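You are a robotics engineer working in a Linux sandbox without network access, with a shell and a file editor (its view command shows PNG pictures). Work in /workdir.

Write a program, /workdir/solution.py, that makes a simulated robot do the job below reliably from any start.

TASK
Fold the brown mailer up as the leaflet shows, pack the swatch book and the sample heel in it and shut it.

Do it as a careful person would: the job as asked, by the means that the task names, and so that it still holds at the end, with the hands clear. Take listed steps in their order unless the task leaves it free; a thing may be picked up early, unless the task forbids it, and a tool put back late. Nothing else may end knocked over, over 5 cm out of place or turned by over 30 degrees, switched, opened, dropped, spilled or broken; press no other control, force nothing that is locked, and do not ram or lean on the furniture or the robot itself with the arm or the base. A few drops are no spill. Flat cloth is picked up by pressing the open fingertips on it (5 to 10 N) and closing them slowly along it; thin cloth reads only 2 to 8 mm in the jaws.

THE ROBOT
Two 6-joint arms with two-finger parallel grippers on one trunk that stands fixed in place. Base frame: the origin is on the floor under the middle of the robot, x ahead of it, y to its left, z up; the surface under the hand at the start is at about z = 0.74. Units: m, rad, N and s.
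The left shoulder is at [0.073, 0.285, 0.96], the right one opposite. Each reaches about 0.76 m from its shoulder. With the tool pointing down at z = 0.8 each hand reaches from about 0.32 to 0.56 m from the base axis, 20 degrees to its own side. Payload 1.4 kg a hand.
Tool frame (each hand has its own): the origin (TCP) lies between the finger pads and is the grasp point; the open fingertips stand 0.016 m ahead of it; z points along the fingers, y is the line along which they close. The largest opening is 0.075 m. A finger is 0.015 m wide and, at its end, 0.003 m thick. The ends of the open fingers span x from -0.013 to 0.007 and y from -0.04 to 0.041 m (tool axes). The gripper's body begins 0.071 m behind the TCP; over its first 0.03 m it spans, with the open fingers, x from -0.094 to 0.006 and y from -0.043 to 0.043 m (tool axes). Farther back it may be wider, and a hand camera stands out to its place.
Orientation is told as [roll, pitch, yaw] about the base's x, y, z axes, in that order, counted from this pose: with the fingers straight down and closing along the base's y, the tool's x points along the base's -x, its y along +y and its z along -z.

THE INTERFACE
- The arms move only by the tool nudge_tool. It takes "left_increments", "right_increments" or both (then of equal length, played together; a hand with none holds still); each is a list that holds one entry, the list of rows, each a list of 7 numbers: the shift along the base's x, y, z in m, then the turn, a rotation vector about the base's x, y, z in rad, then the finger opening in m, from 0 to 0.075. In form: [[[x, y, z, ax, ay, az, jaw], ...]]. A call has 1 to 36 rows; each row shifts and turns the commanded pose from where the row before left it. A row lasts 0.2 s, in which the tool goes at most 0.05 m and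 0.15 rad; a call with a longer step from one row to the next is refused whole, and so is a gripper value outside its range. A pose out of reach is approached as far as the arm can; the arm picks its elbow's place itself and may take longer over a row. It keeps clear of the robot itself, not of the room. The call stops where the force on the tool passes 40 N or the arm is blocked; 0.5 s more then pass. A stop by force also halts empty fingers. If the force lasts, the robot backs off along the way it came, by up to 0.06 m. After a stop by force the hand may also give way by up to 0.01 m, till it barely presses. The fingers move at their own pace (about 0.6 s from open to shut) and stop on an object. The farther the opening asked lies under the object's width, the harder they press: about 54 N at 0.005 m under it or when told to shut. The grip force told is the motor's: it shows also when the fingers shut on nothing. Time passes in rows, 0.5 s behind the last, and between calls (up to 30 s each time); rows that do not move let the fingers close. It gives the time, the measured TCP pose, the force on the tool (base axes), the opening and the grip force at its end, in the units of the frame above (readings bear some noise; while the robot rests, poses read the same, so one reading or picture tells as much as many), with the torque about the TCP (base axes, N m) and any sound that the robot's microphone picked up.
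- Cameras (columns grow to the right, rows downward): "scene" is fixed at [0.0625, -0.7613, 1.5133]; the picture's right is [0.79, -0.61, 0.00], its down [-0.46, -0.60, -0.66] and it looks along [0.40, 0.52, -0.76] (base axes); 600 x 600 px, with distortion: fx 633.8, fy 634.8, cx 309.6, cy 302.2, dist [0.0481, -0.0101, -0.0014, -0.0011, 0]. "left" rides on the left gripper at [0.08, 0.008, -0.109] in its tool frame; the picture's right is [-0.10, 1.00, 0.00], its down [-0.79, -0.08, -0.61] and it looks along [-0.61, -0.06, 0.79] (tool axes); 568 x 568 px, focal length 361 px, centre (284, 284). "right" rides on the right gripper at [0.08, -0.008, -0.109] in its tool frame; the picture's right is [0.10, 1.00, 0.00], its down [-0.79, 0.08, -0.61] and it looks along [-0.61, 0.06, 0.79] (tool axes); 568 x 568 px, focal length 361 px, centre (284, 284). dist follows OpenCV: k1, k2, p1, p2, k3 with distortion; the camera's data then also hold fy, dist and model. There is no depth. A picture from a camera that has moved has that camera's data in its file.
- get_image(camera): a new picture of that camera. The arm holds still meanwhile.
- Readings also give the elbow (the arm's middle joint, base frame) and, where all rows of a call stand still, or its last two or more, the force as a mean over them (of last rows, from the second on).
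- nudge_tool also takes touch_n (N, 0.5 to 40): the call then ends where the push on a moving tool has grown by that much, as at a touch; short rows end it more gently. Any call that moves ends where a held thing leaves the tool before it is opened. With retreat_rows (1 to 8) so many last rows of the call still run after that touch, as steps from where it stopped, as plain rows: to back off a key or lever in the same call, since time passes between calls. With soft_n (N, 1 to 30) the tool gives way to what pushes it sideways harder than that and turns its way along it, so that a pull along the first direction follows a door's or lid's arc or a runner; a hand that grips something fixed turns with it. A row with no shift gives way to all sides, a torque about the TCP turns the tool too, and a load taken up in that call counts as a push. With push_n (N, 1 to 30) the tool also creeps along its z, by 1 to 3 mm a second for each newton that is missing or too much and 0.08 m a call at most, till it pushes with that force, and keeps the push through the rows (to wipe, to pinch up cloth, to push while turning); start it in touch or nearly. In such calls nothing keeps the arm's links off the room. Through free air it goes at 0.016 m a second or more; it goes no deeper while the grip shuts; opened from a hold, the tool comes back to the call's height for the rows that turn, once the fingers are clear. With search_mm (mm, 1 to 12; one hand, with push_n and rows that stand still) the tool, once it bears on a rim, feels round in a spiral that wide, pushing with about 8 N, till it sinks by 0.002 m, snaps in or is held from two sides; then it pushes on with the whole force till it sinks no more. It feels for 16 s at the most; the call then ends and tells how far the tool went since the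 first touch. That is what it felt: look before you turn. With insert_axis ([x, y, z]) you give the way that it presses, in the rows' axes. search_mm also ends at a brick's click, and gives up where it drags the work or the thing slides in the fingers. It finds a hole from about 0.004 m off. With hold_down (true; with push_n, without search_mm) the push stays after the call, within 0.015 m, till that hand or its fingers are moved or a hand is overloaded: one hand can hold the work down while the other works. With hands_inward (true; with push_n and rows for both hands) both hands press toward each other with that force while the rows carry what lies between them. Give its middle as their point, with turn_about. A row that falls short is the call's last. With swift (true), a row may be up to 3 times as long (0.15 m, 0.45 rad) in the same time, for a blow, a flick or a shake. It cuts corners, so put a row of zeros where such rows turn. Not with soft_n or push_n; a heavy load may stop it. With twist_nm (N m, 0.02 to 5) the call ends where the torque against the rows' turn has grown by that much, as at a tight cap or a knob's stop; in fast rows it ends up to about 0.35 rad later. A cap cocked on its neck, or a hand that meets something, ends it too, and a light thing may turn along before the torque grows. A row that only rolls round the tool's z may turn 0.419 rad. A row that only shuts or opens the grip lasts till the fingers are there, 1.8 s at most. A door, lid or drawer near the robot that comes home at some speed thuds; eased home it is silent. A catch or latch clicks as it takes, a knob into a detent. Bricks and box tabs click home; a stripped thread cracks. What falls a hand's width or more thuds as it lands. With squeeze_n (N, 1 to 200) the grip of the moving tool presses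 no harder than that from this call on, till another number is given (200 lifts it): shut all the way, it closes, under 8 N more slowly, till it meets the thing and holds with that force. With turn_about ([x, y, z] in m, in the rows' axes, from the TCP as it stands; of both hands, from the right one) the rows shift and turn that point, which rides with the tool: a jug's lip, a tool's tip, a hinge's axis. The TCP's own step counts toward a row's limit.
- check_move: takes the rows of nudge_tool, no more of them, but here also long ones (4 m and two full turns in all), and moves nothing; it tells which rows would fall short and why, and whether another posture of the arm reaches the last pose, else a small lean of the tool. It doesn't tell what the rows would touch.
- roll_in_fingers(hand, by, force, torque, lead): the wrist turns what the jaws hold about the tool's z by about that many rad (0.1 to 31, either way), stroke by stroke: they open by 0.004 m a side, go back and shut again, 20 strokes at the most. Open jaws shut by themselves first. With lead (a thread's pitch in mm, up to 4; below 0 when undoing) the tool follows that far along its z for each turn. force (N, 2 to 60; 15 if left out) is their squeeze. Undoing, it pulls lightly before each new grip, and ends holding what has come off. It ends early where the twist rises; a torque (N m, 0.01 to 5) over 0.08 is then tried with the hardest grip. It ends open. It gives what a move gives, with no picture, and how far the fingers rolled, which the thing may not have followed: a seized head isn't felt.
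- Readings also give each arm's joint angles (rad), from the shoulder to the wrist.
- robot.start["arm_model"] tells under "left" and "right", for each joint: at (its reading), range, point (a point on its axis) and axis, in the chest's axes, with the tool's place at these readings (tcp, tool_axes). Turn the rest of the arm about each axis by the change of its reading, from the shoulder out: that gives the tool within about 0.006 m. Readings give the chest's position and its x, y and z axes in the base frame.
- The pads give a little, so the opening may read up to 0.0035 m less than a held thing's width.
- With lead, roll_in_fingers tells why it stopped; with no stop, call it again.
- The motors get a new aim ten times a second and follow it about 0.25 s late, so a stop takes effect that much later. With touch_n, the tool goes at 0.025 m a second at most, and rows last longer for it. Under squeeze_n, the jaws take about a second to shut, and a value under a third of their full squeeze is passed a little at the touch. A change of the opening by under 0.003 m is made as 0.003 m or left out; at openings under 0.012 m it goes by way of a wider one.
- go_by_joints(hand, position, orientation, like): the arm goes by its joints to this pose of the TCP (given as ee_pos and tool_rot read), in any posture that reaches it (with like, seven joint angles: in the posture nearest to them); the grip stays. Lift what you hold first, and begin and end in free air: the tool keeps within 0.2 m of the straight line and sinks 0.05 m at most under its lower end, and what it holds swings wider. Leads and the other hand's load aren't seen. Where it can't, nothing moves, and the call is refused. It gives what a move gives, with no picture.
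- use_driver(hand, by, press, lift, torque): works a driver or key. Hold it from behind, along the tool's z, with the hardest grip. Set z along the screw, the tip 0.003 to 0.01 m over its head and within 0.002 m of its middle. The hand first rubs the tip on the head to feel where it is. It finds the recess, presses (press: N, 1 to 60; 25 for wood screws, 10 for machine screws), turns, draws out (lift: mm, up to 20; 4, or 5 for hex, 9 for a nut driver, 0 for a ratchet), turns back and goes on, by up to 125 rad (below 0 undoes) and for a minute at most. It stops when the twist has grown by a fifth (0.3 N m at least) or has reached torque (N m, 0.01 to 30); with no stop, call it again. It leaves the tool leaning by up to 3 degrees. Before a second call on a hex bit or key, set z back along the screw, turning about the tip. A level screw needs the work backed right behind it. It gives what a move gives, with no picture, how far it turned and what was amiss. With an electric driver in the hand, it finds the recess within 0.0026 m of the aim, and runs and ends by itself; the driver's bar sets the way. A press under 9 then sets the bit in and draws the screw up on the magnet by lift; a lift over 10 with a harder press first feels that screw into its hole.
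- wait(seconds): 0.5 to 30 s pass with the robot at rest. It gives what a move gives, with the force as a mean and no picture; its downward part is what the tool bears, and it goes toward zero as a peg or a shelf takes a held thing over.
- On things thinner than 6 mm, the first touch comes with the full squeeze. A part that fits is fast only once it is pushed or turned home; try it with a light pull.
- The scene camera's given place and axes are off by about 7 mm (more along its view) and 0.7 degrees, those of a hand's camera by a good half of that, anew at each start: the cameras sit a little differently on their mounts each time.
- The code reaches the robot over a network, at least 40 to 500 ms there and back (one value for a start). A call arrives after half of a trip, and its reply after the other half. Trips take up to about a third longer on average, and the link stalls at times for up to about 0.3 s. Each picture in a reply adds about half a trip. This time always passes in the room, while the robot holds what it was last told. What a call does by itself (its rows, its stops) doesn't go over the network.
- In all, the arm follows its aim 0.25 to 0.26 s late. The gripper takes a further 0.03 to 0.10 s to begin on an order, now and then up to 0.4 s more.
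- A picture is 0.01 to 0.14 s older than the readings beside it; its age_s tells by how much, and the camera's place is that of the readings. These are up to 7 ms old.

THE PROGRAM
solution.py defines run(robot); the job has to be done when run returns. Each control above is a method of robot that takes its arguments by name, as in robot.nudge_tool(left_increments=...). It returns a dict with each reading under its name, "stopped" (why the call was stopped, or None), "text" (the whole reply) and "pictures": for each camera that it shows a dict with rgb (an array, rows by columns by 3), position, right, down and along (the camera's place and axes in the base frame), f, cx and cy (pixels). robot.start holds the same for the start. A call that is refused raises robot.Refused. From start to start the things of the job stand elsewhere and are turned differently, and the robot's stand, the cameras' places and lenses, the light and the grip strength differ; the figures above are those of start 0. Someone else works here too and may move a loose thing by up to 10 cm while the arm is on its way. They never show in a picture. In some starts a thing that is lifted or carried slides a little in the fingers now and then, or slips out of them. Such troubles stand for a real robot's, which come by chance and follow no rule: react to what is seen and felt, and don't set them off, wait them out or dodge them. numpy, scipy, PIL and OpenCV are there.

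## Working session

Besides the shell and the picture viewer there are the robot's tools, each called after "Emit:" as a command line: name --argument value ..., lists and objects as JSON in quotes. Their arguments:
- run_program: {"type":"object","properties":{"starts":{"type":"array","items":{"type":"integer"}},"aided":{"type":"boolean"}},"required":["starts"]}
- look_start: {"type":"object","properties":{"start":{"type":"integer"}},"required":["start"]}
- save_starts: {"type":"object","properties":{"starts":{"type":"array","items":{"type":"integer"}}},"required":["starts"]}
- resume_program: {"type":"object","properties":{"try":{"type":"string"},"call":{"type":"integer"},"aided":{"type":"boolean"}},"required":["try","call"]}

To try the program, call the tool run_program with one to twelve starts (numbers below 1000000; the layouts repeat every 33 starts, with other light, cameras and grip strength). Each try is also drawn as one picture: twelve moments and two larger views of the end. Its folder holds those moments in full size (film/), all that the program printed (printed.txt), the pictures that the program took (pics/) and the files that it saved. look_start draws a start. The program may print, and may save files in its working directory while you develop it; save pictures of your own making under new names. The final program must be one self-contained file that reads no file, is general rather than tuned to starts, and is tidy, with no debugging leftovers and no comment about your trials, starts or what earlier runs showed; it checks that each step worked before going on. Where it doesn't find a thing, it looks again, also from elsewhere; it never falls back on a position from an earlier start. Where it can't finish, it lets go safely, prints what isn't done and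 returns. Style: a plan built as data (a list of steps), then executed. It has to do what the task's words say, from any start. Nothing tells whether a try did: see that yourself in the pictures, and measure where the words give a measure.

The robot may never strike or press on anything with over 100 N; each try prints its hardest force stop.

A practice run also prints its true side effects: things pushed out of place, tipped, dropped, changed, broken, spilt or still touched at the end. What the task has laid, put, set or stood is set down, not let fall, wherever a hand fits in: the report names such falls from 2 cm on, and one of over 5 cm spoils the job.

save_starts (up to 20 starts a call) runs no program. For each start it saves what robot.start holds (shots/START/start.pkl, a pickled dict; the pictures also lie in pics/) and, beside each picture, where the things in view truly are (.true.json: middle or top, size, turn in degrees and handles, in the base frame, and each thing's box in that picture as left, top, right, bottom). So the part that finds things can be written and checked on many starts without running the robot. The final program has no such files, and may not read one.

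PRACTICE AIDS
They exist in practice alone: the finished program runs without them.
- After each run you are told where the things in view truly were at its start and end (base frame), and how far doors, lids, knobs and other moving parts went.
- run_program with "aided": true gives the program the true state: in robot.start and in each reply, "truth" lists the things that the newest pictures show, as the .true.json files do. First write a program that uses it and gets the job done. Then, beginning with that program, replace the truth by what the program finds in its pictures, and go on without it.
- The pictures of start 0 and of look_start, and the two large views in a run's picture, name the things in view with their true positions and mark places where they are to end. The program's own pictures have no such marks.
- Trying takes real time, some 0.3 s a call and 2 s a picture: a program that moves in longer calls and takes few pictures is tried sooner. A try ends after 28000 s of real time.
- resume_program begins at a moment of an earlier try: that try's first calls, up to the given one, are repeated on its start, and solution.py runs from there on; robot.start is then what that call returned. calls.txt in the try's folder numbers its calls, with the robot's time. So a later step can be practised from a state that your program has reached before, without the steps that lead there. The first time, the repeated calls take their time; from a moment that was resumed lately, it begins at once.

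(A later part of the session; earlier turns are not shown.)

```bash
cd /workdir; cat src/p1.py src/p4.py
```

```text
"""Folds the brown mailer, packs the swatch book and the sample heel in it and shuts it.

Lengths are in mm and forces in N. Places are in the robot's base frame, but with z = 0 on the
table top. Joint angles are in rad, all other angles in degrees. The plan is at the end.
"""
import re
from collections import Counter, namedtuple
from contextlib import suppress
from copy import copy
from itertools import product

import cv2
import numpy as np
from scipy.optimize import least_squares
from scipy.spatial import cKDTree
from scipy.spatial.transform import Rotation

# ------------------------------------------------------------------------------------ geometry

X, Y, Z = np.eye(3)
ZERO = np.zeros(3)
TABLE_HEIGHT = 740.0


def sin(angle):
    return np.sin(np.radians(angle))


def cos(angle):
    return np.cos(np.radians(angle))


def wrapped(angle, period=360):
    return (angle + period / 2) % period - period / 2


def unit(vector):
    return np.asarray(vector, float) / np.linalg.norm(vector)


def rotation(vector):
    return cv2.Rodrigues(np.array(vector, float))[0]


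def rotation_vector(matrix):
    return Rotation.from_matrix(matrix).as_rotvec()


def heading(yaw):
    return rotation(np.radians(yaw) * Z)


def from_robot(position):
    return 1000 * np.asarray(position, float) - TABLE_HEIGHT * Z


def tool_axes(pointing, camera_side):
    z = unit(pointing)
    y = unit(np.cross(z, camera_side))
    return np.column_stack([np.cross(y, z), y, z])


def placed(points, pose):
    """Points of a thing that lies on the table at pose = (x, y, yaw)."""
    return np.asarray(points) @ heading(pose[2]).T + (pose[0], pose[1], 0)


def grid(*values):
    return np.stack(np.meshgrid(*values, indexing="ij"), -1).astype(float)


def blend(value, table):
    """Interpolates the rows of a table by its first column."""
    first, *others = np.transpose(table)
    return [np.interp(value, first, column) for column in others]


# ---------------------------------------------------------------------------------------- arms

class Trouble(Exception):
    """A step can't go on as planned."""


# A posture, the extra joint travel that makes the soft arm push there, and the finger opening.
Key = namedtuple("Key", "joints push jaw")


class Arm:
    """One arm: its kinematics, its calibration, its last reading and its last command."""

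    AXES = (Z, Y, Y, Y, X, Z)
    LINKS = ((20, 0, 0), (0, 0, 264), (-60, 0, 245), (0, 0, 74), (0, 0, 0), (44, 0, 182.3))
    RANGE = np.array([(-2.5, -1.53, 0.04, -1.53, -1.53, -2.05), (2.5, 2.05, 3.05, 1.53, 1.53, 2.05)])
    STIFFNESS = 1000 * np.array([80, 75, 80, 11, 11, 10])
    TIP_AHEAD = 16.0

    def __init__(self, name, start):
        self.name = name
        self.side = 1 if name == "left" else -1
        self.base = from_robot((0.06, 0.3 * self.side, 0.96))
        self.set_errors(np.zeros(15))
        self.read(start)
        self.aim = Key(None, 0, min(self.gap, 75.0))
        self.slacken()
        self.watching = False
        eye, axes = camera_pose(start["pictures"][name])
        tip, tool = self.reading
        self.mount = tool.T @ (eye - tip), tool.T @ axes

    def set_errors(self, errors):
        self.joint_error, self.base_error, self.mount_shift, self.mount_turn = np.split(errors, (6, 9, 12))

    def read(self, reply):
        tool = Rotation.from_euler("xyz", reply[self.name + "_tool_rot"]).as_matrix() * (-1, 1, -1)
        self.reading = from_robot(reply[self.name + "_ee_pos"]) + self.TIP_AHEAD * tool[:, 2], tool
        self.gap = 1000 * reply[self.name + "_finger_gap"]

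    def slacken(self):
        """Takes the place where the arm is as its command."""
        self.command, self.aim = self.reading, Key(self.inverse(*self.reading), 0, self.aim.jaw)

    def aim_at(self, key):
        """Takes a key as the command; gives the TCP's shift, its turn and the jaw's way."""
        (old_tip, old_tool), old_jaw = self.command, self.aim.jaw
        self.command = tip, tool = self.chain(np.clip(key.joints + key.push, *self.RANGE))[:2]
        self.aim, self.watching = key._replace(jaw=np.clip(key.jaw, 0, 75)), False
        shift = tip - old_tip - self.TIP_AHEAD * (tool - old_tool)[:, 2]
        return shift, rotation_vector(tool @ old_tool.T), (old_jaw, self.aim.jaw)

    def chain(self, joints):
        """The fingertip, the tool's axes and each joint's point and axis, without calibration."""
        point, tool, hinges = self.base, np.eye(3), []
        for axis, link, angle in zip(self.AXES, self.LINKS, joints):
            hinges.append((point, tool @ axis))
            tool = tool @ rotation(angle * axis)
            point = point + tool @ link
        return point, tool, hinges

    def inverse(self, tip, tool):
        wrist = tip - tool @ self.LINKS[5] - self.base
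        swing = np.arctan2(wrist[1], wrist[0])
        pitch, lean, roll = Rotation.from_matrix(rotation(-swing * Z) @ tool).as_euler("YXZ")
        pitch %= 2 * np.pi
        out = np.hypot(*wrist[:2]) - self.LINKS[0][0] - self.LINKS[3][2] * np.sin(pitch)
        up = wrist[2] - self.LINKS[3][2] * np.cos(pitch)
        upper, fore = np.linalg.norm(self.LINKS[1:3], axis=1)
        bend = np.arccos(np.clip((out**2 + up**2 - upper**2 - fore**2) / (2 * upper * fore), -1, 0.995))
        shoulder = np.arctan2(out, up) - np.arctan2(fore * np.sin(bend), upper + fore * np.cos(bend))
        elbow = bend - np.arctan2(self.LINKS[2][0], self.LINKS[2][2])
        return np.array([swing, shoulder, elbow, pitch - shoulder - elbow, lean, roll])

    def true_pose(self, reading):
        tip, tool, _ = self.chain(self.inverse(*reading) + self.joint_error)
        return tip + self.base_error, tool

    def true_camera(self, eye, axes):
        offset, turn = self.mount
        tool = axes @ turn.T
        tip, tool = self.true_pose((eye - tool @ offset, tool))
        return tip + tool @ (offset + self.mount_shift), tool @ rotation(self.mount_turn) @ turn

    def key(self, tip, tool, jaw=0.0, loads=()):
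        """The key that truly puts the fingertip there while it exerts the (point, force) loads."""
        joints = self.inverse(tip - self.base_error, tool)
        torques = [sum(np.cross(at - self.base_error - point, force) @ axis for at, force in loads)
                   for point, axis in self.chain(joints)[2]]
        return Key(joints - self.joint_error, np.array(torques) / self.STIFFNESS, jaw)

    def backed(self, key, distance):
        """The unloaded key so far behind another, along the fingers."""
        tip, tool, _ = self.chain(key.joints)
        return Key(self.inverse(tip - distance * tool[:, 2], tool), 0, key.jaw)

    def astray(self):
        """How far the fingertip is from its key, or from where the key's push would take it on."""
        way = np.linspace(self.chain(self.aim.joints)[0], self.command[0], 10)
        return np.linalg.norm(way - self.reading[0], axis=1).min()

    def leeway(self, key):
        """How far the joints stay from the ends of their ranges."""
        return min(np.min(key.joints - self.RANGE[0]), np.min(self.RANGE[1] - key.joints))

    def view_key(self, eye, target, camera_side):
        """The key from which the hand's camera looks at a target."""
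        offset, turn = self.mount
        tool = tool_axes(np.subtract(target, eye), camera_side) @ tool_axes(turn[:, 2], X).T
        return self.key(eye - tool @ offset, tool, 75)


class Body:
    """Moves the two arms through lists of keys."""

    def __init__(self, robot):
        self.robot = robot
        self.arms = {name: Arm(name, robot.start) for name in ("left", "right")}
        self.heard = ""

    def listen(self, reply):
        for arm in self.arms.values():
            arm.read(reply)
        self.heard += str(reply.get("heard") or "")

    def wait(self, seconds):
        self.listen(self.robot.wait(seconds=seconds))

    def move(self, paths, step=12, hold=1, **options):
        """Goes in straight lines, by at most step mm a row, then stands still for hold rows.

        The robot stops, and both arms go slack, when card slides from between two fingers or
        jolts a hand that only holds. The move is then taken up again where it was.
        """
        holding = {arm: [arm.aim] for arm in self.arms.values() if np.any(arm.aim.push) and arm not in paths}
        harmless = ["left the tool"] + [f"({arm.name} hand): the force" for arm in holding]
        for _ in range(6):
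            rows, stages = self.rows(paths, step, hold)
            stop, row = self.send(rows, options)
            if not stop:
                if max(arm.astray() for arm in paths) < 32:
                    return
                raise Trouble("something holds a hand back")
            for arm in self.arms.values() if "now the measured" in stop else paths:
                arm.slacken()
            if not any(words in stop for words in harmless):
                break
            paths = {arm: keys[stages[row]:] or keys[-1:] for arm, keys in {**holding, **paths}.items()}
        raise Trouble(stop)

    @staticmethod
    def rows(paths, step, hold):
        """The rows for each arm, and the index of the key that each row leads to."""
        rows, stages = {arm: [] for arm in paths}, []
        for stage in range(max(map(len, paths.values()))):
            legs = [arm.aim_at(keys[min(stage, len(keys) - 1)]) for arm, keys in paths.items()]
            count = 1 + int(max(max(np.linalg.norm(shift) / step, np.linalg.norm(turn) / 0.14)
                                for shift, turn, _ in legs))
            stages += [stage] * count
            for arm, (shift, turn, jaws) in zip(paths, legs):
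                rows[arm] += [np.r_[shift / count / 1000, turn / count, jaw / 1000].tolist()
                              for jaw in np.linspace(*jaws, count + 1)[1:]]
        for arm in paths:
            rows[arm] += [[0.0] * 6 + rows[arm][-1][6:]] * hold
        return rows, stages + stages[-1:] * hold

    def allows(self, arm, key):
        """Whether an arm would get to a key while it keeps clear of the robot."""
        shift, turn, _ = copy(arm).aim_at(key)
        row = np.r_[shift / 1000, turn, key.jaw / 1000].tolist()
        return arm.leeway(key) > 0.1 and "every row" in self.robot.check_move(**{arm.name + "_increments": [[row]]})["text"]

    def send(self, rows, options):
        """Gives why the robot stopped short, if it did, and in which row."""
        for first in range(0, max(map(len, rows.values())), 36):
            increments = {arm.name + "_increments": [rows[arm][first:first + 36]] for arm in rows}
            try:
                reply = self.robot.nudge_tool(**increments, **options)
            except self.robot.Refused as refusal:
                return str(refusal), first
            self.listen(reply)
            if reply["stopped"]:
                row = re.search(r"row (\d+)", reply["stopped"])
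                return reply["stopped"], first + int(row[1]) - 1 if row else first
            if "short by" in reply["text"]:
                return "the arm can't get there", first
        return None, None

    def swing(self, paths, hold=0):
        """Goes through free air, turning the joints evenly from key to key."""
        fine = {}
        for arm, keys in paths.items():
            joints, jaw, fine[arm] = arm.inverse(*arm.command), arm.aim.jaw, []
            for key in keys:
                count = 1 + int(np.abs(key.joints - joints).max() / 0.12)
                fine[arm] += [Key(joints + (key.joints - joints) * part, 0, jaw + (key.jaw - jaw) * part)
                              for part in np.linspace(0, 1, count + 1)[1:]]
                joints, jaw = key.joints, key.jaw
        self.move(fine, step=45, hold=hold)


# --------------------------------------------------------------------------------------- hands

def attitude(slope, yaw=0, roll=0, tipped=0):
    """The way the fingers point and the side their camera is on, in a Hand's axes.

    The fingers point inward, down by slope and toward the lid by yaw. The camera is on the
    robot's side, or rolled underneath from there. All that is then tipped toward the robot.
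    """
    pointing = np.array([sin(yaw) * cos(slope), -cos(yaw) * cos(slope), -sin(slope)])
    level = np.array([-cos(yaw), -sin(yaw), 0])
    camera_side = level * cos(roll) + np.cross(pointing, level) * sin(roll)
    return np.array([pointing, camera_side]) @ rotation(np.radians(tipped) * Y)


def on_panel(panel, spot, **angles):
    """Where a spot of the flat blank is at these angles, and the way its panel folds there."""
    turn, shift = panel_frames(ZERO, angles)[panel]
    return turn @ spot + shift, turn[:, 2]


class Hand:
    """An arm at work on a thing, in that thing's axes u, w and z.

    w runs toward the arm's own side, so the mailer's near panels are always the left_ ones.
    """

    def __init__(self, body, arm, pose):
        self.body, self.arm, self.pose = body, arm, np.array(pose, float)
        self.origin, self.axes = placed(ZERO, pose), heading(pose[2]) * (1, arm.side, 1)

    def place(self, point):
        return self.origin + self.axes @ point

    def key(self, tip, directions, force=ZERO, jaw=0, loads=None):
        loads = [(self.place(at), self.axes @ push) for at, push in loads or [(tip, force)]]
        return self.arm.key(self.place(tip), tool_axes(*directions @ self.axes.T), jaw, loads)

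    def push(self, contact, directions, force=0):
        tip, way = contact
        return self.key(tip, directions, force * way)

    def span(self, loads, pointing, camera_side):
        """The key with one fingertip at each of two (point, force) loads."""
        (first, _), (second, _) = loads
        side = np.cross(second - first, pointing)
        directions = np.array([pointing, side * np.sign(side @ camera_side)])
        return self.key((first + second) / 2, directions, jaw=np.linalg.norm(second - first), loads=loads)

    def tip(self):
        return (self.arm.true_pose(self.arm.reading)[0] - self.origin) @ self.axes

    def move(self, *keys, **options):
        self.body.move({self.arm: keys}, **options)

    def follow(self, *keys):
        """Stops at each key, and makes up for how far the soft arm lags there by up to 5 N more push."""
        limit, lag = 5000 * np.array([0.45, 0.45, 0.35, 0.25, 0.2, 0.06]) / Arm.STIFFNESS, 0
        for key in keys:
            self.move(key._replace(push=key.push + lag))
            lag = np.clip(lag + 0.8 * (key.joints - self.arm.inverse(*self.arm.reading)), -limit, limit)

    def swing(self, *keys):
        self.body.swing({self.arm: keys})

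    def enter(self, key, distance=70):
        self.swing(self.arm.backed(key, distance))

    def leave(self, *keys, distance=70):
        self.move(*keys, self.arm.backed(keys[-1], distance), step=20, hold=0)


def watch(job, *names):
    """Takes hands up and aside, to where their cameras see the mailer."""
    hands = [job.hand(name, ZERO) for name in names if not job.arms[name].watching]
    if hands:
        job.body.swing({hand.arm: [hand.key((390, 230, 235), attitude(80, 0, 90))] for hand in hands}, hold=1)
    for hand in hands:
        hand.arm.watching = True
        if np.linalg.norm(hand.arm.command[0] - hand.arm.reading[0]) > 8:
            hand.arm.slacken()


def approach(job, name, key_for, distance):
    """Brings a hand to short of a key on the mailer, and follows if the mailer is moved meanwhile."""
    for _ in range(4):
        hand = job.hand(name)
        hand.enter(key_for(hand), distance)
        if not any(arm.watching for arm in job.arms.values()) or job.look() < 10:
            return job.hand(name)
        watch(job, name)
    raise Trouble("the mailer doesn't stay where it is")


class Press(namedtuple("Press", "arm spot attitude force")):
    """Shut fingers that hold the card down on the table."""

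    def key(self, hand, share=1.0, brace=0, height=0):
        return hand.key((*self.spot, CARD + height), attitude(*self.attitude), (0, -brace, -share * self.force))

    def take(self, job):
        hand = approach(job, self.arm, lambda hand: self.key(hand, 0), 100)
        hand.move(self.key(hand, 0, height=25), step=30, hold=0)
        hand.move(*[self.key(hand, share) for share in (0, 0.5, 1)])
        return hand

    def release(self, hand):
        hand.leave(self.key(hand, 0.5), self.key(hand, 0), self.key(hand, 0, height=20), distance=80)


def check_pinched(hand, panel):
    if not 0.8 < hand.arm.gap < 6:
        raise Trouble(f"the {panel} isn't between the fingers")


class Grip(namedtuple("Grip", "arm x angle height slope")):
    """Fingers that take the front wall, slide the mailer to x and hold it down there."""

    def key(self, hand, share=1.0, brace=0, angle=None, jaw=0):
        angle = angle or self.angle
        tip, _ = on_panel("front", (-64 - self.height, 54, CARD / 2), front=angle)
        return hand.key(tip, attitude(self.slope, 0, 90, 90 - angle), (0, -brace, -share * 20), jaw)

    def take(self, job):
        angle = self.angle if job.clicked else np.clip(job.angles["front"], 65, 80)
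        hand = approach(job, self.arm, lambda hand: self.key(hand, 0, angle=angle, jaw=55), 110)
        hand.move(self.key(hand, 0, angle=angle, jaw=55), step=15, hold=0)
        hand.move(self.key(hand, 0, angle=angle, jaw=20), self.key(hand, 0, angle=angle), hold=3, squeeze_n=200)
        check_pinched(hand, "front wall")
        hand = job.hand(self.arm, (self.x, 0, 0))
        hand.move(self.key(hand, 0.05))
        hand.move(self.key(hand))
        return hand

    def release(self, hand):
        hand.move(self.key(hand, 0))
        hand.move(self.key(hand, 0, jaw=55), hold=2)
        hand.leave(self.key(hand, 0, angle=82, jaw=55), distance=110)


def change_hold(job, hold):
    if job.hold not in (None, hold):
        job.hold.release(job.holder)
        if not hold or hold.arm != job.hold.arm:
            watch(job, job.hold.arm)
        job.hold = None
    if job.hold != hold:
        job.holder, job.hold = hold.take(job), hold


def let_go(job):
    """Eases both hands off whatever they touch, from wherever they are, and takes them away."""
    for arm in sorted(job.arms.values(), key=lambda arm: job.hold is not None and arm.name == job.hold.arm):
        if not arm.watching:
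            here = Key(arm.inverse(*arm.reading), 0, arm.aim.jaw)
            opened = here._replace(jaw=arm.gap + 20 * (arm.gap > 1))
            for key in (here, opened, arm.backed(opened, 70), arm.backed(opened, 140)):
                with suppress(Trouble):
                    job.body.move({arm: [key]}, step=15, hold=2, squeeze_n=200)
            with suppress(Trouble):
                watch(job, arm.name)
    job.hold = None
```

```bash
cd /workdir; cat src/p2.py src/p3.py
```

```text
# -------------------------------------------------------------------------------------- mailer

# The flat blank, seen from the middle of its base: u runs toward the lid, v to the left.
Panel = namedtuple("Panel", "parent hinge axis corners")
CARD = 3.0


def both_sides(half):
    return half + [(u, -v) for u, v in reversed(half)]


def blank_panels():
    def panel(parent, hinge, axis, outline):
        corners = np.array([[(u, v, z) for u, v in outline] for z in (0, CARD)], float)
        return Panel(parent, np.array([*hinge, CARD / 2]), axis, corners)

    def both_ends(half):
        return half + [(-u, v) for u, v in reversed(half)]

    panels = {
        "base": panel(None, (0, 0), ZERO, both_sides([(-64, 103.5), (64, 103.5)])),
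        "front": panel("base", (-64, 0), Y, both_sides([(-127, 99.4), (-64, 99.4)])),
        "back": panel("base", (64, 0), -Y, both_sides([(64, 99.4), (127.4, 99.4)])),
        "lid": panel("back", (127.4, 0), -Y, both_sides([(127.4, 92.6), (251.5, 92.6)])),
        "flap": panel("lid", (251.5, 0), -Y, both_sides([(251.5, 87.5), (290.2, 87.5), (301.4, 81.2), (307.6, 70)])),
    }
    ear = [(67.5, 99.4), (125, 99.4), (122.6, 134.4), (108.9, 159.7), (71, 159.7), (67.5, 156.5)]
    wing = [(127.5, 92.6), (244.4, 92.6), (225.5, 145.9), (181.7, 145.9), (161.6, 134.4), (144.7, 121.5), (135.1, 110)]
    inner = [(61.3, 173.1), (58.5, 233.7), (46.9, 233.7), (43.8, 236.5), (23.4, 236.5), (20.3, 233.7)]
    for side, sign in (("left_", 1), ("right_", -1)):
        for name, parent, outline in (
                ("front_ear", "front", [(-u, v) for u, v in ear]),
                ("back_ear", "back", ear),
                ("outer", "base", both_ends([(65.5, 103.5), (65.5, 166.6)])),
                ("top", side + "outer", both_ends([(61.5, 166.6), (61.3, 173.1)])),
                ("inner", side + "top", both_ends(inner)),
                ("wing", "lid", wing)):
            outline = [(u, sign * v) for u, v in outline]
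            panels[side + name] = panel(parent, outline[0], sign * X, outline)
    return panels


def outline_samples(corners):
    """Points along the edges of both faces of a panel, each with a close neighbour."""
    pairs = []
    for start, end in zip(corners.reshape(-1, 3), np.roll(corners, -1, 1).reshape(-1, 3)):
        length = np.linalg.norm(end - start)
        pairs.append(start + (end - start) * (np.arange(1, length, 2)[:, None, None] + [[0], [0.1]]) / length)
    return np.concatenate(pairs)


def hangs_on(name, crease):
    return name == crease or (name is not None and hangs_on(PANELS[name].parent, crease))


PANELS = blank_panels()
FIRST_CORNERS = np.cumsum([0] + [panel.corners.size // 3 for panel in PANELS.values()])
SAMPLES = {name: outline_samples(panel.corners) for name, panel in PANELS.items()}
MOVED_BY = np.repeat([[hangs_on(name, crease) for crease in PANELS] for name in PANELS],
                     [len(points) for points in SAMPLES.values()], 0)


def panel_frames(pose, angles):
    """For each panel the turn and shift that take it from the flat blank to where it is."""
    frames = {None: (heading(pose[2]), placed(ZERO, pose))}
    for name, panel in PANELS.items():
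        turn, shift = frames[panel.parent]
        fold = rotation(np.radians(angles.get(name, 0)) * panel.axis)
        frames[name] = turn @ fold, turn @ (panel.hinge - fold @ panel.hinge) + shift
    del frames[None]
    return frames


def panel_corners(pose, angles):
    return np.concatenate([PANELS[name].corners.reshape(-1, 3) @ turn.T + shift
                           for name, (turn, shift) in panel_frames(pose, angles).items()])


def by_panel(corners):
    return [corners[first:last] for first, last in zip(FIRST_CORNERS, FIRST_CORNERS[1:])]


# -------------------------------------------------------------------------------------- vision

CELL = 10
CELLS = grid(np.arange(0, 900, CELL), np.arange(-750, 750, CELL), [0])[:, :, 0]


def camera_pose(picture):
    axes = np.column_stack([picture["right"], picture["down"], picture["along"]])
    return from_robot(picture["position"]), Rotation.from_matrix(axes).as_matrix()


def pixels(image, points):
    column, row = np.clip(np.rint(points), 0, np.subtract(image.shape[1::-1], 1)).astype(int).T
    return image[row, column]


class View:
    """A picture sorted by colour, with the outline of the card against the green table."""

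    def __init__(self, picture):
        self.as_read = self.eye, self.axes = camera_pose(picture)
        self.focal = np.array([picture["f"], picture.get("fy", picture["f"])])
        self.centre = np.array([picture["cx"], picture["cy"]]) - 0.5
        rgb = np.asarray(picture["rgb"], np.float32)
        if picture.get("dist") is not None:
            lens = np.vstack([np.column_stack([np.diag(self.focal), self.centre]), Z])
            rgb = cv2.undistort(rgb, lens, np.asarray(picture["dist"], float))
        red, green, blue = np.log(cv2.GaussianBlur(rgb, (0, 0), 1.0) + 4).transpose(2, 0, 1)
        redness, yellowness, light = red - green, green - blue, green - 5.0
        table = (redness < -0.12) & (yellowness > 0.06)
        if table.sum() > 2000:
            redness += -0.27 - np.median(redness[table])
            yellowness += 0.17 - np.median(yellowness[table])
            light -= np.median(light[table])
        brown, vivid = (redness > 0.03) & (yellowness > 0.13), yellowness + redness / 2 > 0.52
        self.colours = {
            "table": (redness < -0.14) & (yellowness > 0.07),
            "card": brown & ~vivid,
            "orange": brown & vivid,
            "white": (np.abs(redness) < 0.08) & (np.abs(redness + yellowness - 0.08) < 0.095) & (light > -0.1),
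        }
        self.colours["ground"] = self.colours["card"] | self.colours["table"]
        both = np.dstack([self.colours["card"], self.colours["table"]]).astype(np.uint8)
        self.evidence = cv2.erode(both, np.ones((4, 4), np.uint8))[::3, ::3].copy()
        self.outline, self.normals = self.card_outline(redness + 0.06)

    def card_outline(self, level):
        inside = (level > 0).astype(np.uint8)
        rim = inside > cv2.erode(inside, cv2.getStructuringElement(cv2.MORPH_CROSS, (3, 3)))
        points = np.argwhere(rim)[::2, ::-1].astype(float)
        slope = np.dstack(np.gradient(level)[::-1])
        normals = -pixels(cv2.GaussianBlur(slope, (0, 0), 1.2), points)
        normals /= np.linalg.norm(normals, axis=1, keepdims=True) + 1e-9
        good = np.all([pixels(self.colours[colour], points + offset * normals)
                       for colour, offset in (("card", -4), ("card", -2), ("table", 3), ("table", 4.5))], 0)
        fall = np.maximum(-(pixels(slope, points) * normals).sum(1), 0.02)
        points += normals * (np.minimum(pixels(level, points) / fall, 1) + 0.26)[:, None]
        return points[good], normals[good]

    def project(self, points):
        local = (points - self.eye) @ self.axes
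        return local[..., :2] / np.maximum(local[..., 2:], 10) * self.focal + self.centre

    def sees(self, colour, points):
        """Which points of a grid lie in front of that colour."""
        image = self.colours[colour].astype(np.uint8)
        return cv2.remap(image, self.project(points).astype(np.float32), None, cv2.INTER_NEAREST)

    def behind(self, corners):
        """How much card and how much table show where panels with these corners would."""
        mask = np.zeros(self.evidence.shape[:2], np.uint8)
        for points in by_panel((self.project(corners) * 8 / 3).astype(np.int32)):
            cv2.fillConvexPoly(mask, cv2.convexHull(points), 1, cv2.LINE_8, 3)
        return np.multiply(cv2.mean(self.evidence, mask)[:2], cv2.countNonZero(mask))

    def match(self, corners, samples, reach):
        """Pairs seen outline points with samples on the model's silhouette."""
        mask = np.zeros(self.colours["card"].shape, np.uint8)
        for points in by_panel(np.rint(self.project(corners) * 8).astype(np.int32)):
            low, high = points.reshape(2, -1, 2)
            for face in (low, high, *np.stack([low, high, np.roll(high, 1, 0), np.roll(low, 1, 0)], 1)):
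                cv2.fillPoly(mask, [face], 1, cv2.LINE_8, 3)
        points, neighbours = self.project(samples).transpose(1, 0, 2)
        normals = (neighbours - points)[:, ::-1] * (1, -1)
        normals /= np.linalg.norm(normals, axis=1, keepdims=True) + 1e-9
        outward = pixels(mask, points - 1.6 * normals).astype(int) - pixels(mask, points + 1.6 * normals)
        normals *= outward[:, None]
        rim = np.flatnonzero(outward)
        tree = cKDTree(np.c_[points[rim], 1.5 * reach * normals[rim]])
        distance, nearest = tree.query(np.c_[self.outline, 1.5 * reach * self.normals], distance_upper_bound=reach)
        paired = rim[nearest[distance < reach]]
        return paired, normals[paired], ((points[paired] - self.outline[distance < reach]) * normals[paired]).sum(1)


def agreement(views, corners):
    card, table = sum(view.behind(corners) for view in views)
    return card - table


# bare is the share of the fitted mailer in whose place the views show table.
Fit = namedtuple("Fit", "pose angles information agreement bare")


def fit_outline(views, pose, angles, spreads, reaches=(24, 16, 12, 8, 6, 5, 4, 4)):
    """Fits the mailer's pose, its creases and the cameras to the outlines that the views show.

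    spreads tells how far off these may be: x, y, yaw, each panel's angle, then each camera's
    shift and turn. The views are corrected in place.
    """
    start = np.r_[pose, [angles.get(name, 0) for name in PANELS]]
    change, size = np.zeros(len(spreads)), len(start)
    for reach in reaches:
        frames, corners = panel_frames(pose, angles), panel_corners(pose, angles)
        samples = np.concatenate([SAMPLES[name] @ turn.T + shift for name, (turn, shift) in frames.items()])
        hinges = [(placed(ZERO, pose), Z)] + [(turn @ PANELS[name].hinge + shift, turn @ PANELS[name].axis)
                                              for name, (turn, shift) in frames.items()]
        twists = np.radians([np.r_[np.cross(point, axis), axis] for point, axis in hinges])
        information = np.diag(np.power(spreads, -2.0))
        gradient = information @ change
        for index, view in enumerate(views):
            which, normals, misses = view.match(corners, samples, reach)
            points = samples[which, 0]
            local = (points - view.eye) @ view.axes
            across = normals * view.focal / local[:, 2:]
            pull = np.c_[across, -(across * local[:, :2]).sum(1) / local[:, 2]] @ view.axes.T
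            slopes = np.zeros((len(which), len(spreads)))
            slopes[:, :size] = np.c_[pull[:, :2], np.c_[pull, np.cross(points, pull)] @ twists.T]
            slopes[:, 3:size] *= MOVED_BY[which]
            slopes[:, size + 6 * index:][:, :6] = -np.c_[pull, np.radians(np.cross(points - view.eye, pull))]
            weighted = slopes.T * 0.1 / ((reach / 6) ** 2 + misses**2)
            information, gradient = information + weighted @ slopes, gradient + weighted @ misses
        update = -np.linalg.solve(information, gradient)
        change += update
        pose, angles = (start + change[:size])[:3], dict(zip(PANELS, (start + change[:size])[3:]))
        for view, (shift, turn) in zip(views, update[size:].reshape(-1, 2, 3)):
            view.eye, view.axes = view.eye + shift, rotation(np.radians(turn)) @ view.axes
    card, table = sum(view.behind(panel_corners(pose, angles)) for view in views)
    return Fit(pose, angles, information, card - table, (table + 1) / (card + table + 1))


def fit_mailer(views, pose, angles, unsure):
    """Fits the mailer near a pose; the unsure creases may be at any angle."""
    views, angles = [copy(view) for view in views], dict(angles)
    cameras = [1.5, 1.5, 1.5, 0.2, 0.2, 0.2] * len(views)
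    if unsure:
        pose = fit_outline(views, pose, angles, np.r_[20, 20, 10, [1] * len(PANELS), cameras], (24, 16, 8)).pose
    for name, usual in [(name, angles[name]) for name in unsure] * 2:
        angles[name] = max(usual + np.arange(-120, 61, 10), key=lambda angle: agreement(
            views, panel_corners(pose, {**angles, name: angle})) - 0.7 * abs(angle - usual))
    return fit_outline(views, pose, angles, np.r_[20, 20, 10, [6] * len(PANELS), cameras])


def best_pose(score, guess, spans, steps):
    """The pose with the highest score within spans of a guess, sought in ever finer steps."""
    best = guess + grid(*[np.arange(-span, span + 1, step) for span, step in zip(spans, steps)])
    for keep in (8, 4, 2, 1):
        best = sorted(np.unique(best.reshape(-1, 3), axis=0), key=score)[-keep:]
        steps = np.divide(steps, 2)
        best = np.array([candidate + steps * grid(*[(-1, 0, 1)] * 3) for candidate in best])
    return max(best.reshape(-1, 3), key=score)


def search_pose(views, angles, pose, reach, turn):
    """The pose within reach and turn of a guess at which the mailer best covers the card seen."""
    shape = panel_corners(ZERO, angles)
    return best_pose(lambda tried: agreement(views, placed(shape, tried)), pose, (reach, reach, turn), (40, 40, 20))


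class Thing:
    """A flat thing to pack, given by half of its outline; it has its colour at these levels."""

    HEIGHT = 17

    def __init__(self, name, colour, levels, half):
        self.name, self.colour, self.levels = name, colour, levels
        corners = np.array([(u, v, 0) for u, v in both_sides(half)], float)
        self.length, self.width, _ = np.ptp(corners, axis=0)
        self.rim = outline_samples(corners[None])[::3, 0]

    def outline(self, margin):
        return self.rim * (1 + 2 * margin / np.array([self.length, self.width, 1]))

    def shell(self, *margins):
        return np.array([self.outline(margin) + level * Z for margin, level in product(margins, self.levels)])


BOOK = Thing("swatch book", "white", [Thing.HEIGHT], [(-50, 22), (50, 22)])
HEEL = Thing("sample heel", "orange", [2, Thing.HEIGHT], [(-32, 3), (-29, 12), (-23, 20), (-12, 26), (0, 28), (32, 26.5)])


def sighting(thing, views, free):
    """The pose at which the views show a thing lying by itself amid free table, or None."""
    def shares(points):
        seen = np.array([sum(view.sees(colour, points) for view in views) for colour in (thing.colour, "ground")])
        return seen / (seen.sum(0) + 0.1)

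    def lead(pose, points=thing.shell(-8, -4, -2, -1, 0)):
        own, ground = shares(placed(points, pose))
        return np.mean(own - ground)

    own, ground = shares(CELLS + thing.HEIGHT * Z)
    ring = np.abs(np.linalg.norm(grid(range(-8, 9), range(-8, 9)), axis=2) - 7) < 1
    likeness = cv2.blur(own, (5, 5)) * cv2.filter2D(ground - 2 * own, -1, ring / ring.sum())
    likeness *= cv2.blur(free.astype(float), ring.shape) > 0.45
    for _ in range(3):
        guess = CELLS.reshape(-1, 3)[likeness.argmax()]
        pose = best_pose(lead, best_pose(lead, guess, (24, 24, 90), (12, 12, 30)), (3, 3, 180), (3, 3, 10))
        own, ground = shares(placed([thing.outline(30) + thing.HEIGHT / 2 * Z], pose)).mean((1, 2))
        if lead(pose, thing.shell(-5)) > 0.55 and own < 0.06 and ground > 0.4:
            return pose
        likeness[np.linalg.norm(CELLS - guess, axis=2) < 60] = -1
    return None
# ------------------------------------------------------------------------------------- looking

FOOTPRINT = np.concatenate(list(SAMPLES.values()))[::10, 0]
ARM_SPREADS = np.r_[np.radians([1, 1, 1.5, 3, 3, 3]), [10] * 3, [4] * 3, np.radians([0.5] * 3)]


def locate_camera(view, pose):
    """Corrects a view by the flat blank; gives the weights that its shift and turn deserve."""
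    spreads = np.r_[[1e-3] * (3 + len(PANELS)), [30] * 3, [6] * 3]
    fit = fit_outline([view], pose, {}, spreads, (50, 50, 40, 40, 30, 30, 20, 14, 10, 8, 6, 5, 4, 4))
    noise = np.diag(np.square([0.5] * 3 + [0.1] * 3))
    return np.linalg.inv(np.linalg.cholesky(np.linalg.inv(fit.information[-6:, -6:]) + noise))


def calibrate(shots, pose):
    """Fits each arm's errors to its views of the flat blank; gives the blank's pose and the misfits."""
    located = [(arm, view, locate_camera(view, pose)) for arm, views in shots.items() for view in views]

    def misses(values):
        for arm, errors in zip(shots, values[3:].reshape(len(shots), -1)):
            arm.set_errors(errors * ARM_SPREADS)
        found = []
        for arm, view, weights in located:
            eye, axes = arm.true_camera(*view.as_read)
            seen = placed(view.eye - placed(ZERO, pose), pose * (1, 1, 0) + values[:3])
            turn = rotation_vector(axes @ (heading(values[2]) @ view.axes).T)
            found.append(weights @ np.r_[eye - seen, np.degrees(turn)])
        return np.array(found)

    values, trust = np.zeros(3 + len(ARM_SPREADS) * len(shots)), 1
    for _ in range(4):
        values = least_squares(lambda guess: np.r_[(trust * misses(guess)).ravel(), guess[3:]], values, max_nfev=4).x
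        misfits = np.linalg.norm(misses(values), axis=1, keepdims=True)
        trust = 1 / np.hypot(1, misfits / 5)
    return pose + values[:3], misfits


class Job:
    """The body and what it has seen of the mailer, the things to pack and the table."""

    def __init__(self, robot):
        self.body = Body(robot)
        self.arms = self.body.arms
        self.scene_camera = camera_pose(robot.start["pictures"]["scene"])
        self.pose = None
        self.angles = dict.fromkeys(PANELS, 0.0)
        self.clicked = set()
        self.places = {}
        self.free = np.zeros(CELLS.shape[:2], bool)
        self.hold = self.holder = None

    def hand(self, name, pose=None):
        return Hand(self.body, self.arms[name], self.pose if pose is None else pose)

    def view(self, camera):
        view = View(self.body.robot.get_image(camera=camera)["pictures"][camera])
        view.eye, view.axes = self.arms[camera].true_camera(*view.as_read) if camera in self.arms else self.scene_camera
        return view

    def view_from(self, arm, spin, eye, target):
        """A hand's view from a place on its own side, with its camera spun out from the robot's side."""
        key = arm.view_key(np.multiply(eye, (1, arm.side, 1)), target, (-cos(spin), arm.side * sin(spin), 0))
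        self.body.swing({arm: [key]}, hold=1)
        return self.view(arm.name)

    def views(self):
        return [self.view(name) for name, arm in self.arms.items() if arm.watching] + [self.view("scene")]

    def note_free(self, views):
        for view in views:
            self.free |= view.sees("table", CELLS) > 0

    def note_covered(self, outline):
        """Counts the table under one of the job's own things as free."""
        mask = np.zeros(self.free.shape, np.uint8)
        cv2.fillPoly(mask, [np.rint((outline - CELLS[0, 0])[:, 1::-1] / CELL).astype(np.int32)], 1)
        self.free |= cv2.dilate(mask, np.ones((3, 3), np.uint8)) > 0

    def blocked(self, points):
        """How many of these points are not over free table."""
        return np.sum(~pixels(self.free, (points - CELLS[0, 0])[:, 1::-1] / CELL))

    def look(self, expected=(), shares=(1,), more_views=None):
        """Sees anew where the mailer is and how it is folded; gives how far it has moved.

        Creases that were worked on may have gone any of these shares of the way to their expected angles.
        """
        views, expected = self.views() + (more_views or []), dict(expected)
        guesses = [{name: angle + share * (expected.get(name, angle) - angle) for name, angle in self.angles.items()}
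                   for share in shares]

        def best_fit(pose, *rivals):
            fits = [fit_mailer(views, pose, angles, expected) for angles in guesses]
            return max([*rivals, *fits], key=lambda fit: fit.agreement)

        fit = best_fit(self.pose)
        for bare, reach, turn in ((0.02, 120, 40), (0.1, 320, 180)):
            if fit.bare > bare:
                fit = best_fit(search_pose(views, guesses[0], self.pose, reach, turn), fit)
        if fit.bare > 0.2:
            raise Trouble("the mailer doesn't look as it should")
        moved = apart(fit.pose, self.pose)
        self.pose, self.angles = np.r_[fit.pose[:2], wrapped(fit.pose[2])], fit.angles
        return moved


def apart(pose, other):
    """About how far the walls move between two poses of the mailer."""
    return np.linalg.norm(np.subtract(pose, other) * (1, 1, 2))
```

```bash
cd /workdir; cat src/p5.py; cat dev/devrun.py dev/ed.py dev/fine.py dev/once.py
```

```text
# ---------------------------------------------------------------------------------- making room

# Each view is (spin of the camera, its place on the arm's own side).
BLANK_VIEWS = ((130, (380, 60, 330)), (120, (470, 310, 240)), (100, (280, 330, 310)), (90, (400, 150, 240)),
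               (-20, (280, 260, 230)), (-50, (270, -50, 240)), (-60, (360, -40, 240)), (-70, (290, 40, 240)))
TABLE_VIEWS = (((0, (320, 200, 330)), (600, 150)), ((0, (240, 420, 310)), (440, 460)))


def stand_aside(job, *names):
    hands = [job.hand(name, ZERO) for name in names]
    job.body.swing({hand.arm: [hand.key((270, 450, 250), attitude(90))] for hand in hands}, hold=1)


def table_views(job, arm):
    return [job.view_from(arm, *view, (x, arm.side * y, 0)) for view, (x, y) in TABLE_VIEWS]


def mailer_view(job, arm):
    return job.view_from(arm, 90, (min(job.pose[0], 465) - 70, 160, 350), placed(ZERO, job.pose))


def survey(job):
    """Finds the flat blank, calibrates the arms and cameras on it and maps the table."""
    stand_aside(job, *job.arms)
    before = job.view("scene")
    watch(job, *job.arms)
    pose = search_pose([before] + job.views(), {}, np.array([400.0, -60, 0]), 240, 180)
    stand_aside(job, "right")
    shots, others = {}, {}
    for name, arm in job.arms.items():
        shots[arm] = [job.view_from(arm, *view, placed((60, 0, 0), pose)) for view in BLANK_VIEWS]
        others[arm] = table_views(job, arm)
        stand_aside(job, name)
    scene = job.view("scene")
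    watch(job, *job.arms)
    if apart(*[search_pose([view], {}, pose, 120, 40) for view in (before, scene)]) > 20:
        raise Trouble("the blank has been moved meanwhile")
    job.pose, misfits = calibrate(shots, search_pose(sum(shots.values(), [])[::3], {}, pose, 120, 40))
    if np.sum(misfits > 12) > 4:
        raise Trouble("the views of the blank don't agree")
    locate_camera(scene, job.pose)
    job.scene_camera, views = (scene.eye, scene.axes), [scene]
    for arm in shots:
        for view in shots[arm] + others[arm]:
            view.eye, view.axes = arm.true_camera(*view.as_read)
            views.append(view)
    job.note_free(views)
    for outline in by_panel(panel_corners(job.pose, {})):
        job.note_covered(outline[:len(outline) // 2])
    for thing in (BOOK, HEEL):
        find(job, thing, views)


def surveyed(job):
    return len(job.places) == 2


def find(job, thing, views):
    """Notes where a thing lies; where these views don't show it, the hands look over the table."""
    place = sighting(thing, views, job.free)
    for arm in sorted(job.arms.values(), key=lambda arm: -arm.side * job.places.get(thing, ZERO)[1]):
        if place is None:
            watch(job, *job.arms)
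            place = sighting(thing, table_views(job, arm) + [job.view("scene")], job.free)
            if place is None:
                place = sighting(thing, [mailer_view(job, arm)], job.free)
            watch(job, arm.name)
    if place is None:
        raise Trouble(f"the {thing.name} is nowhere to be seen")
    job.places[thing] = place
    job.note_covered(placed(thing.outline(5), place))


WIDEST_GRASP = 66


def grasp(hand, height, jaw=0, lean=30, u=0):
    return hand.key((u, 0, 7 + height), attitude(90 - lean, 90, 90), jaw=jaw)


def best_grasp(job, thing, leans):
    """The hand, turned as the thing is, and the first of these leans with which it can be taken."""
    place = job.places[thing]
    turns = (0, 180) if thing.length > WIDEST_GRASP else (0, 90, 180, 270)
    hands = {turn: job.hand("left" if place[1] > 0 else "right", place + (0, 0, turn)) for turn in turns}
    turns = sorted(turns, key=lambda turn: abs(grasp(hands[turn], 0).joints[5]) + turn % 180 / 150)
    for lean, hand in product(leans, map(hands.get, turns)):
        if all(job.body.allows(hand.arm, grasp(hand, height, 75, lean, -10)) for height in (0, 80)):
            return hand, lean
    return None


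def straddle(job, name, pose, lean):
    """Lowers open fingers round a thing, and tries a little aside when one comes down on its top."""
    for aside in (0, 6, -6, 11, -11):
        hand = job.hand(name, (*placed(aside * Y, pose)[:2], pose[2]))
        hand.follow(grasp(hand, 30, 75, lean), grasp(hand, 0, 75, lean))
        if hand.tip()[2] < Thing.HEIGHT - 4:
            return hand
        hand.move(grasp(hand, 30, 75, lean), hold=0)
    raise Trouble("the fingers don't get down to the table")


def pick_up(job, thing, leans):
    """Takes a thing by its sides and lifts it a little; gives the hand and its lean."""
    for _ in range(5):
        place, choice = job.places[thing], best_grasp(job, thing, leans)
        if not choice:
            raise Trouble(f"the {thing.name} is out of reach")
        hand, lean = choice
        hand.swing(grasp(hand, 80, 75, lean))
        hand.move(grasp(hand, 45, 75, lean), step=20)
        find(job, thing, [job.view(hand.arm.name)])
        shift = job.places[thing] - place
        if np.hypot(*shift[:2]) < 15 and abs(wrapped(shift[2], 180)) < 20 and not hand.arm.watching:
            hand = straddle(job, hand.arm.name, hand.pose + (*shift[:2], wrapped(shift[2], 180)), lean)
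            hand.move(grasp(hand, 0, 0, lean), hold=4, squeeze_n=25)
            hand.move(grasp(hand, 15, 0, lean))
            check_held(hand, thing)
            return hand, lean
        watch(job, *job.arms)
    raise Trouble(f"the {thing.name} doesn't stay where it is")


def check_held(hand, thing):
    if not thing.width - 8 < hand.arm.gap < min(thing.length + 6, WIDEST_GRASP + 4):
        raise Trouble(f"the {thing.name} isn't in the fingers")


def open_a_little(hand, key):
    opened = key._replace(jaw=hand.arm.gap + 10)
    hand.move(opened, hold=3, squeeze_n=200)
    return opened


def out_of_the_way(job, thing):
    return abs(job.places[thing][1]) > 345 and job.places[thing][0] < 540


def set_aside(job, thing):
    hand, lean = pick_up(job, thing, (15, 0, 30, 45, -15))
    side = hand.arm.side
    spots = grid(np.arange(390, 520, 20), side * np.arange(360, 540, 20), [side * 20]).reshape(-1, 3)
    spot = min(spots, key=lambda spot: np.hypot(spot[0] - 430, spot[1] - side * 430)
               + 100 * sum(job.blocked(placed(thing.outline(margin), spot)) for margin in (-20, 0, 20, 40)))
    hand = job.hand(hand.arm.name, spot)
    hand.move(grasp(hand, 15, 0, lean), step=25)
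    check_held(hand, thing)
    hand.move(grasp(hand, 0, 0, lean), step=8, hold=2)
    hand.leave(open_a_little(hand, grasp(hand, 0, 0, lean)), distance=90)
    find(job, thing, [job.view(hand.arm.name)])
    watch(job, hand.arm.name)


def roomy_pose(job, wanted):
    """The pose nearest to the wanted one at which the table has room for what lies flat of the mailer."""
    flat = 1.05 * FOOTPRINT[FOOTPRINT[:, 0] < (400 if job.angles["back"] < 20 else 230)]

    def cost(pose):
        points = placed(flat, pose)
        return 10 * job.blocked(points[points[:, 0] > pose[0] - 105]) + np.hypot(*(pose - wanted)[:2] * (1, 2))

    return min(wanted + grid(np.arange(-70, 71, 10), np.arange(-40, 41, 20), [0]).reshape(-1, 3), key=cost)


def lies_at(job, wanted):
    return apart(job.pose, roomy_pose(job, wanted)) < 15


def dragging(job, arm, start, way, part, height, force):
    """The key of a fingertip that drags the card, at a part of the way."""
    hand, ahead = job.hand(arm.name, start + part * way), job.hand(arm.name, start + (part + 0.01) * way)
    tip = np.array([0, 135 if abs(wrapped(job.pose[2] - start[2], 180)) < 25 else 115, CARD + height])
    outward = (hand.place(tip) - arm.base) * (1, 1, 0)
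    lean = np.interp(np.linalg.norm(outward), (260, 420, 620), (0.15, 0.35, 0.85))
    camera_side = np.interp(outward[0], (200, 360), (1.2, 0)) * arm.side * Y - unit(outward)
    directions = np.array([lean * unit(outward) - 0.1 * arm.side * Y - Z, camera_side]) @ hand.axes
    friction = 0.55 * (part > 0) * unit(ahead.place(tip) - hand.place(tip)) @ hand.axes
    return hand.key(tip, directions, force * (friction - Z))


def slide(job, wanted):
    """Slides and turns the mailer under two fingertips, a stretch at a time."""
    def keys(*stations):
        return {arm: [dragging(job, arm, start, way, *station) for station in stations] for arm in job.arms.values()}

    for _ in range(6):
        if lies_at(job, wanted):
            return
        turn = np.clip(wrapped(wanted[2] - job.pose[2]), -40, 40)
        start, way = np.r_[job.pose[:2], -turn / 2], roomy_pose(job, (*wanted[:2], job.pose[2] + turn)) - job.pose
        job.body.swing(keys((0, 90, 0), (0, 25, 0)))
        job.body.move(keys((0, 0, 0), (0, 0, 12)))
        job.body.move(keys(*[(part, 0, 12) for part in np.linspace(0.01, 1.1, 5)]))
        job.body.move(keys((1.1, 0, 0), (1.1, 90, 0)), step=20, hold=0)
        watch(job, *job.arms)
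        job.pose = job.pose + way
        job.look()
"""runs dev/sol.py with truth logging, state pickling and resume"""
import sys, pickle, inspect, time, traceback, glob
import numpy as np, cv2, sol
from sol import *
np.set_printoptions(precision=1, suppress=True, linewidth=200)
OPT = dict(big=22, force=False, resume=None, first=0, last=99, patch=None)
def short(n): return ''.join(w[0] for w in n.split('_')) if '_' in n else n
class Proxy:
    def __init__(s, robot):
        s.r, s.Refused, s.n, s.T, s.fresh = robot, robot.Refused, 0, {}, set(); s.start = s.take(dict(robot.start)); s.pics = []; s.clock = 0
    def take(s, r):
        L = r.pop('truth', None) or []; s.clock = r.get('clock', getattr(s, 'clock', 0))
        N = {t['name'].replace('brown mailer ', '').replace('lid wing', 'wing').replace('tuck ', '').replace('wall top', 'top').replace(' wall', '').replace(' ', '_'): t for t in L}
        s.T.update(N); s.fresh = set(N); return r
    def __getattr__(s, name):
        def call(**k):
            s.n += 1; r = s.take(dict(getattr(s.r, name)(**k)))
            if name == 'get_image': s.pics.append(k['camera'])
            if 'left_force' in r: s.last = r
            if r.get('stopped') or 'short by' in r['text']: log('  STOP', r.get('stopped'), *[str(v)[-160:] for kk, v in r.items() if kk != 'text' and 'short by' in str(v)], show=True)
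            if r.get('heard'): log('  HEARD', r['heard'])
            return r
        return call
    def angles(s): return {k: t['now'] for k, t in s.T.items() if 'now' in t}
    def pose(s):
        m = s.T.get('brown_mailer'); return np.array([m['centre'][0] * 1000, m['centre'][1] * 1000, (m['yaw'] + 270) % 360 - 180]) if m else np.zeros(3)
LOG = None
def log(*a, show=False):
    t = ' '.join(map(str, a)); LOG.write(t + '\n'); LOG.flush()
    if show: print(t[:170])
I = lambda v: ','.join('%d' % round(x) for x in v)
def run(robot):
    global LOG
    LOG = open('log.txt', 'w'); P = Proxy(robot); states = {}; seen = {}; looks = []
    if OPT['patch']: __import__(OPT['patch'])
    if OPT['resume']:
        states = pickle.load(open(glob.glob('/workdir/runs/%s*/state.pkl' % OPT['resume'])[0], 'rb')); name = OPT.get('state') or sum(sol.PLAN, [])[OPT['first']].name
        P.n, P.T, data = states[name]; job = pickle.loads(data); job.body.robot = P; job.places = dict(zip((BOOK, HEEL), job.places.values())); states = {k: v for k, v in states.items() if v[0] <= P.n}
    else: job = Job(P)
    def changes():
        out = []
        for k, v in P.angles().items():
            if abs(v - seen.get(k, 0)) > 1.5: out.append('%s=%.0f' % (short(k), v)); seen[k] = v
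        if apart(P.pose(), seen.get('pose', ZERO)) > 2.5: seen['pose'] = P.pose(); out.append('@' + I(P.pose()))
        for k in ('swatch_book', 'sample_heel'):
            c = np.r_[np.multiply(P.T[k]['centre'], 1000), P.T[k]['yaw'], P.T[k].get('tilt', 0)] if k in P.T else np.zeros(5)
            if np.abs(c - seen.get(k, 0)).max() > 2.5: seen[k] = c; out.append(k[-4:] + '=' + I(c))
        t = P.T.get('brown_mailer', {}).get('tilt', 0)
        return ' '.join(out) + (' TILT%d' % t if t > 1 else '')
    def where(): f = [f for f in inspect.stack(0)[2:] if f.function not in ('move', 'swing', 'enter', 'leave', 'follow')][0]; return '%s:%d' % (f.function, f.lineno - f.frame.f_code.co_firstlineno)
    _move, _wait, _look, _carry, _views, _let = Body.move, Body.wait, Job.look, sol.attempt, Job.views, sol.let_go
    def move(s, paths, **o):
        try: _move(s, paths, **o)
        finally:
            t = ''
            for a, keys in paths.items():
                if job.pose is not None and o.get('step', 0) < 40:
                    h = job.hand(a.name); want = (a.true_pose(a.chain(keys[-1].joints)[:2])[0] - h.origin) @ h.axes
                    rot = np.degrees(rotation_vector(a.reading[1] @ a.chain(keys[-1].joints)[1].T)) @ h.axes * a.side
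                    t += ' %s[%s e%s g%.1f%s%s]' % (a.name[0], I(h.tip()), I(h.tip() - want), a.gap, (' r' + I(rot)) * bool(np.abs(rot).max() > 3), (' F' + I(np.array(P.last[a.name + '_force']) @ h.axes) + ' S%d' % P.last[a.name + '_finger_force']) * bool(OPT.get('force')))
            for a in s.arms.values():
                F = np.array(P.last[a.name + '_force'])
                if np.linalg.norm(F) > OPT['big'] and job.pose is not None and np.linalg.norm(F - seen.get(a.name, 0)) > 3: t += ' F%s%s=%d' % (a.name[0], I(F @ job.hand(a.name).axes), np.linalg.norm(F)); seen[a.name] = F
            c = changes()
            if c or t: log(' #%d %s%s %s' % (P.n, where(), t, c))
    def wait(s, t): _wait(s, t); log(' #%d wait %s %s' % (P.n, t, changes()))
    def views(s): V = _views(s); looks.append(dict(n=P.n, pose=s.pose, angles=dict(s.angles), cams=[(c, v.eye, v.axes) for c, v in zip(P.pics[-len(V):], V)], pic=len(P.pics), truth=(P.pose(), P.angles()))); return V
    def look(s, expected=(), *more):
        try: return _look(s, expected, *more)
        finally:
            A = P.angles(); looks[-1].update(expected=dict(expected), fit=(s.pose, dict(s.angles)))
            log(' #%d LOOK%d %s' % (P.n, len(looks) - 1, 'd' + I(s.pose - P.pose())), ' '.join('%s=%.0f(%.0f)' % (short(k), v, A.get(k, 0)) for k, v in s.angles.items() if k in expected or abs(v - A.get(k, 0)) > 5), changes())
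    def let_go(job): log('  TROUBLE', sys.exc_info()[1], show=True); _let(job)
    STEPS = sum(sol.PLAN, []); begun = []
    def carry(step, job):
        i = [s.name for s in STEPS].index(step.name)
        if i < OPT['first'] and not begun: return None
        if step.name not in begun: job.body.robot = None; states[step.name] = (P.n, dict(P.T), pickle.dumps(job)); job.body.robot = P
        elif step.done(job): return None
        begun.append(step.name); pickle.dump(states, open('state.pkl', 'wb')); pickle.dump(looks, open('looks.pkl', 'wb'))
        if i > OPT['last']: raise SystemExit
        log('== %d %s (#%d, %.0f s)' % (i, step.name, P.n, P.clock)); problem = _carry(step, job)
        if problem: log('  MISS', i, step.name, show=True)
        return problem
    Body.move, Body.wait, Job.look, Job.views, sol.let_go, sol.attempt = move, wait, look, views, let_go, carry
    try:
        for stage in sol.PLAN:
            failure = sol.carry_out(stage, job)
            if failure: log('FAILED', failure[0].name, failure[1], show=True); _let(job); break
        else: log('DONE', show=True)
    except SystemExit: pass
    except Exception: log(traceback.format_exc()); print(traceback.format_exc()[-500:])
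    pickle.dump(looks, open('looks.pkl', 'wb')); log('END #%d' % P.n, ' '.join('%s=%.0f' % (short(k), v) for k, v in sorted(P.angles().items()) if abs(v) > 2), show=True)
import glob
def sub(old, new, count=1):
    hits = [f for f in sorted(glob.glob('/workdir/src/p*.py')) if old in open(f).read()]
    total = sum(open(f).read().count(old) for f in hits)
    assert total and (count is None or total == count), (total, old[:80])
    for f in hits: s = open(f).read(); open(f, 'w').write(s.replace(old, new))
def fn(name, text):
    """replaces a top-level function or class"""
    import ast
    for f in sorted(glob.glob('/workdir/src/p*.py')):
        s = open(f).read(); L = s.split('\n'); body = ast.parse(s).body
        for part in name.split('.'):
            node = next((n for n in body if getattr(n, 'name', None) == part or isinstance(n, ast.Assign) and getattr(n.targets[0], 'id', None) == part), None)
            body = getattr(node, 'body', [])
        if node: L[node.lineno - 1:node.end_lineno + (0 if text else 2 - ('.' in name))] = text.strip('\n').split('\n') if text else []; open(f, 'w').write('\n'.join(L)); return
    raise KeyError(name)
"""patch: one call per key, so that the log shows every station"""
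import sol
def move(self, *keys, **o):
    for i, k in enumerate(keys): self.body.move({self.arm: [k]}, **{**o, **({} if i == len(keys) - 1 else dict(hold=0))})
sol.Hand.move = move; sol.TRIES = 1
import sol
sol.TRIES = 1
```

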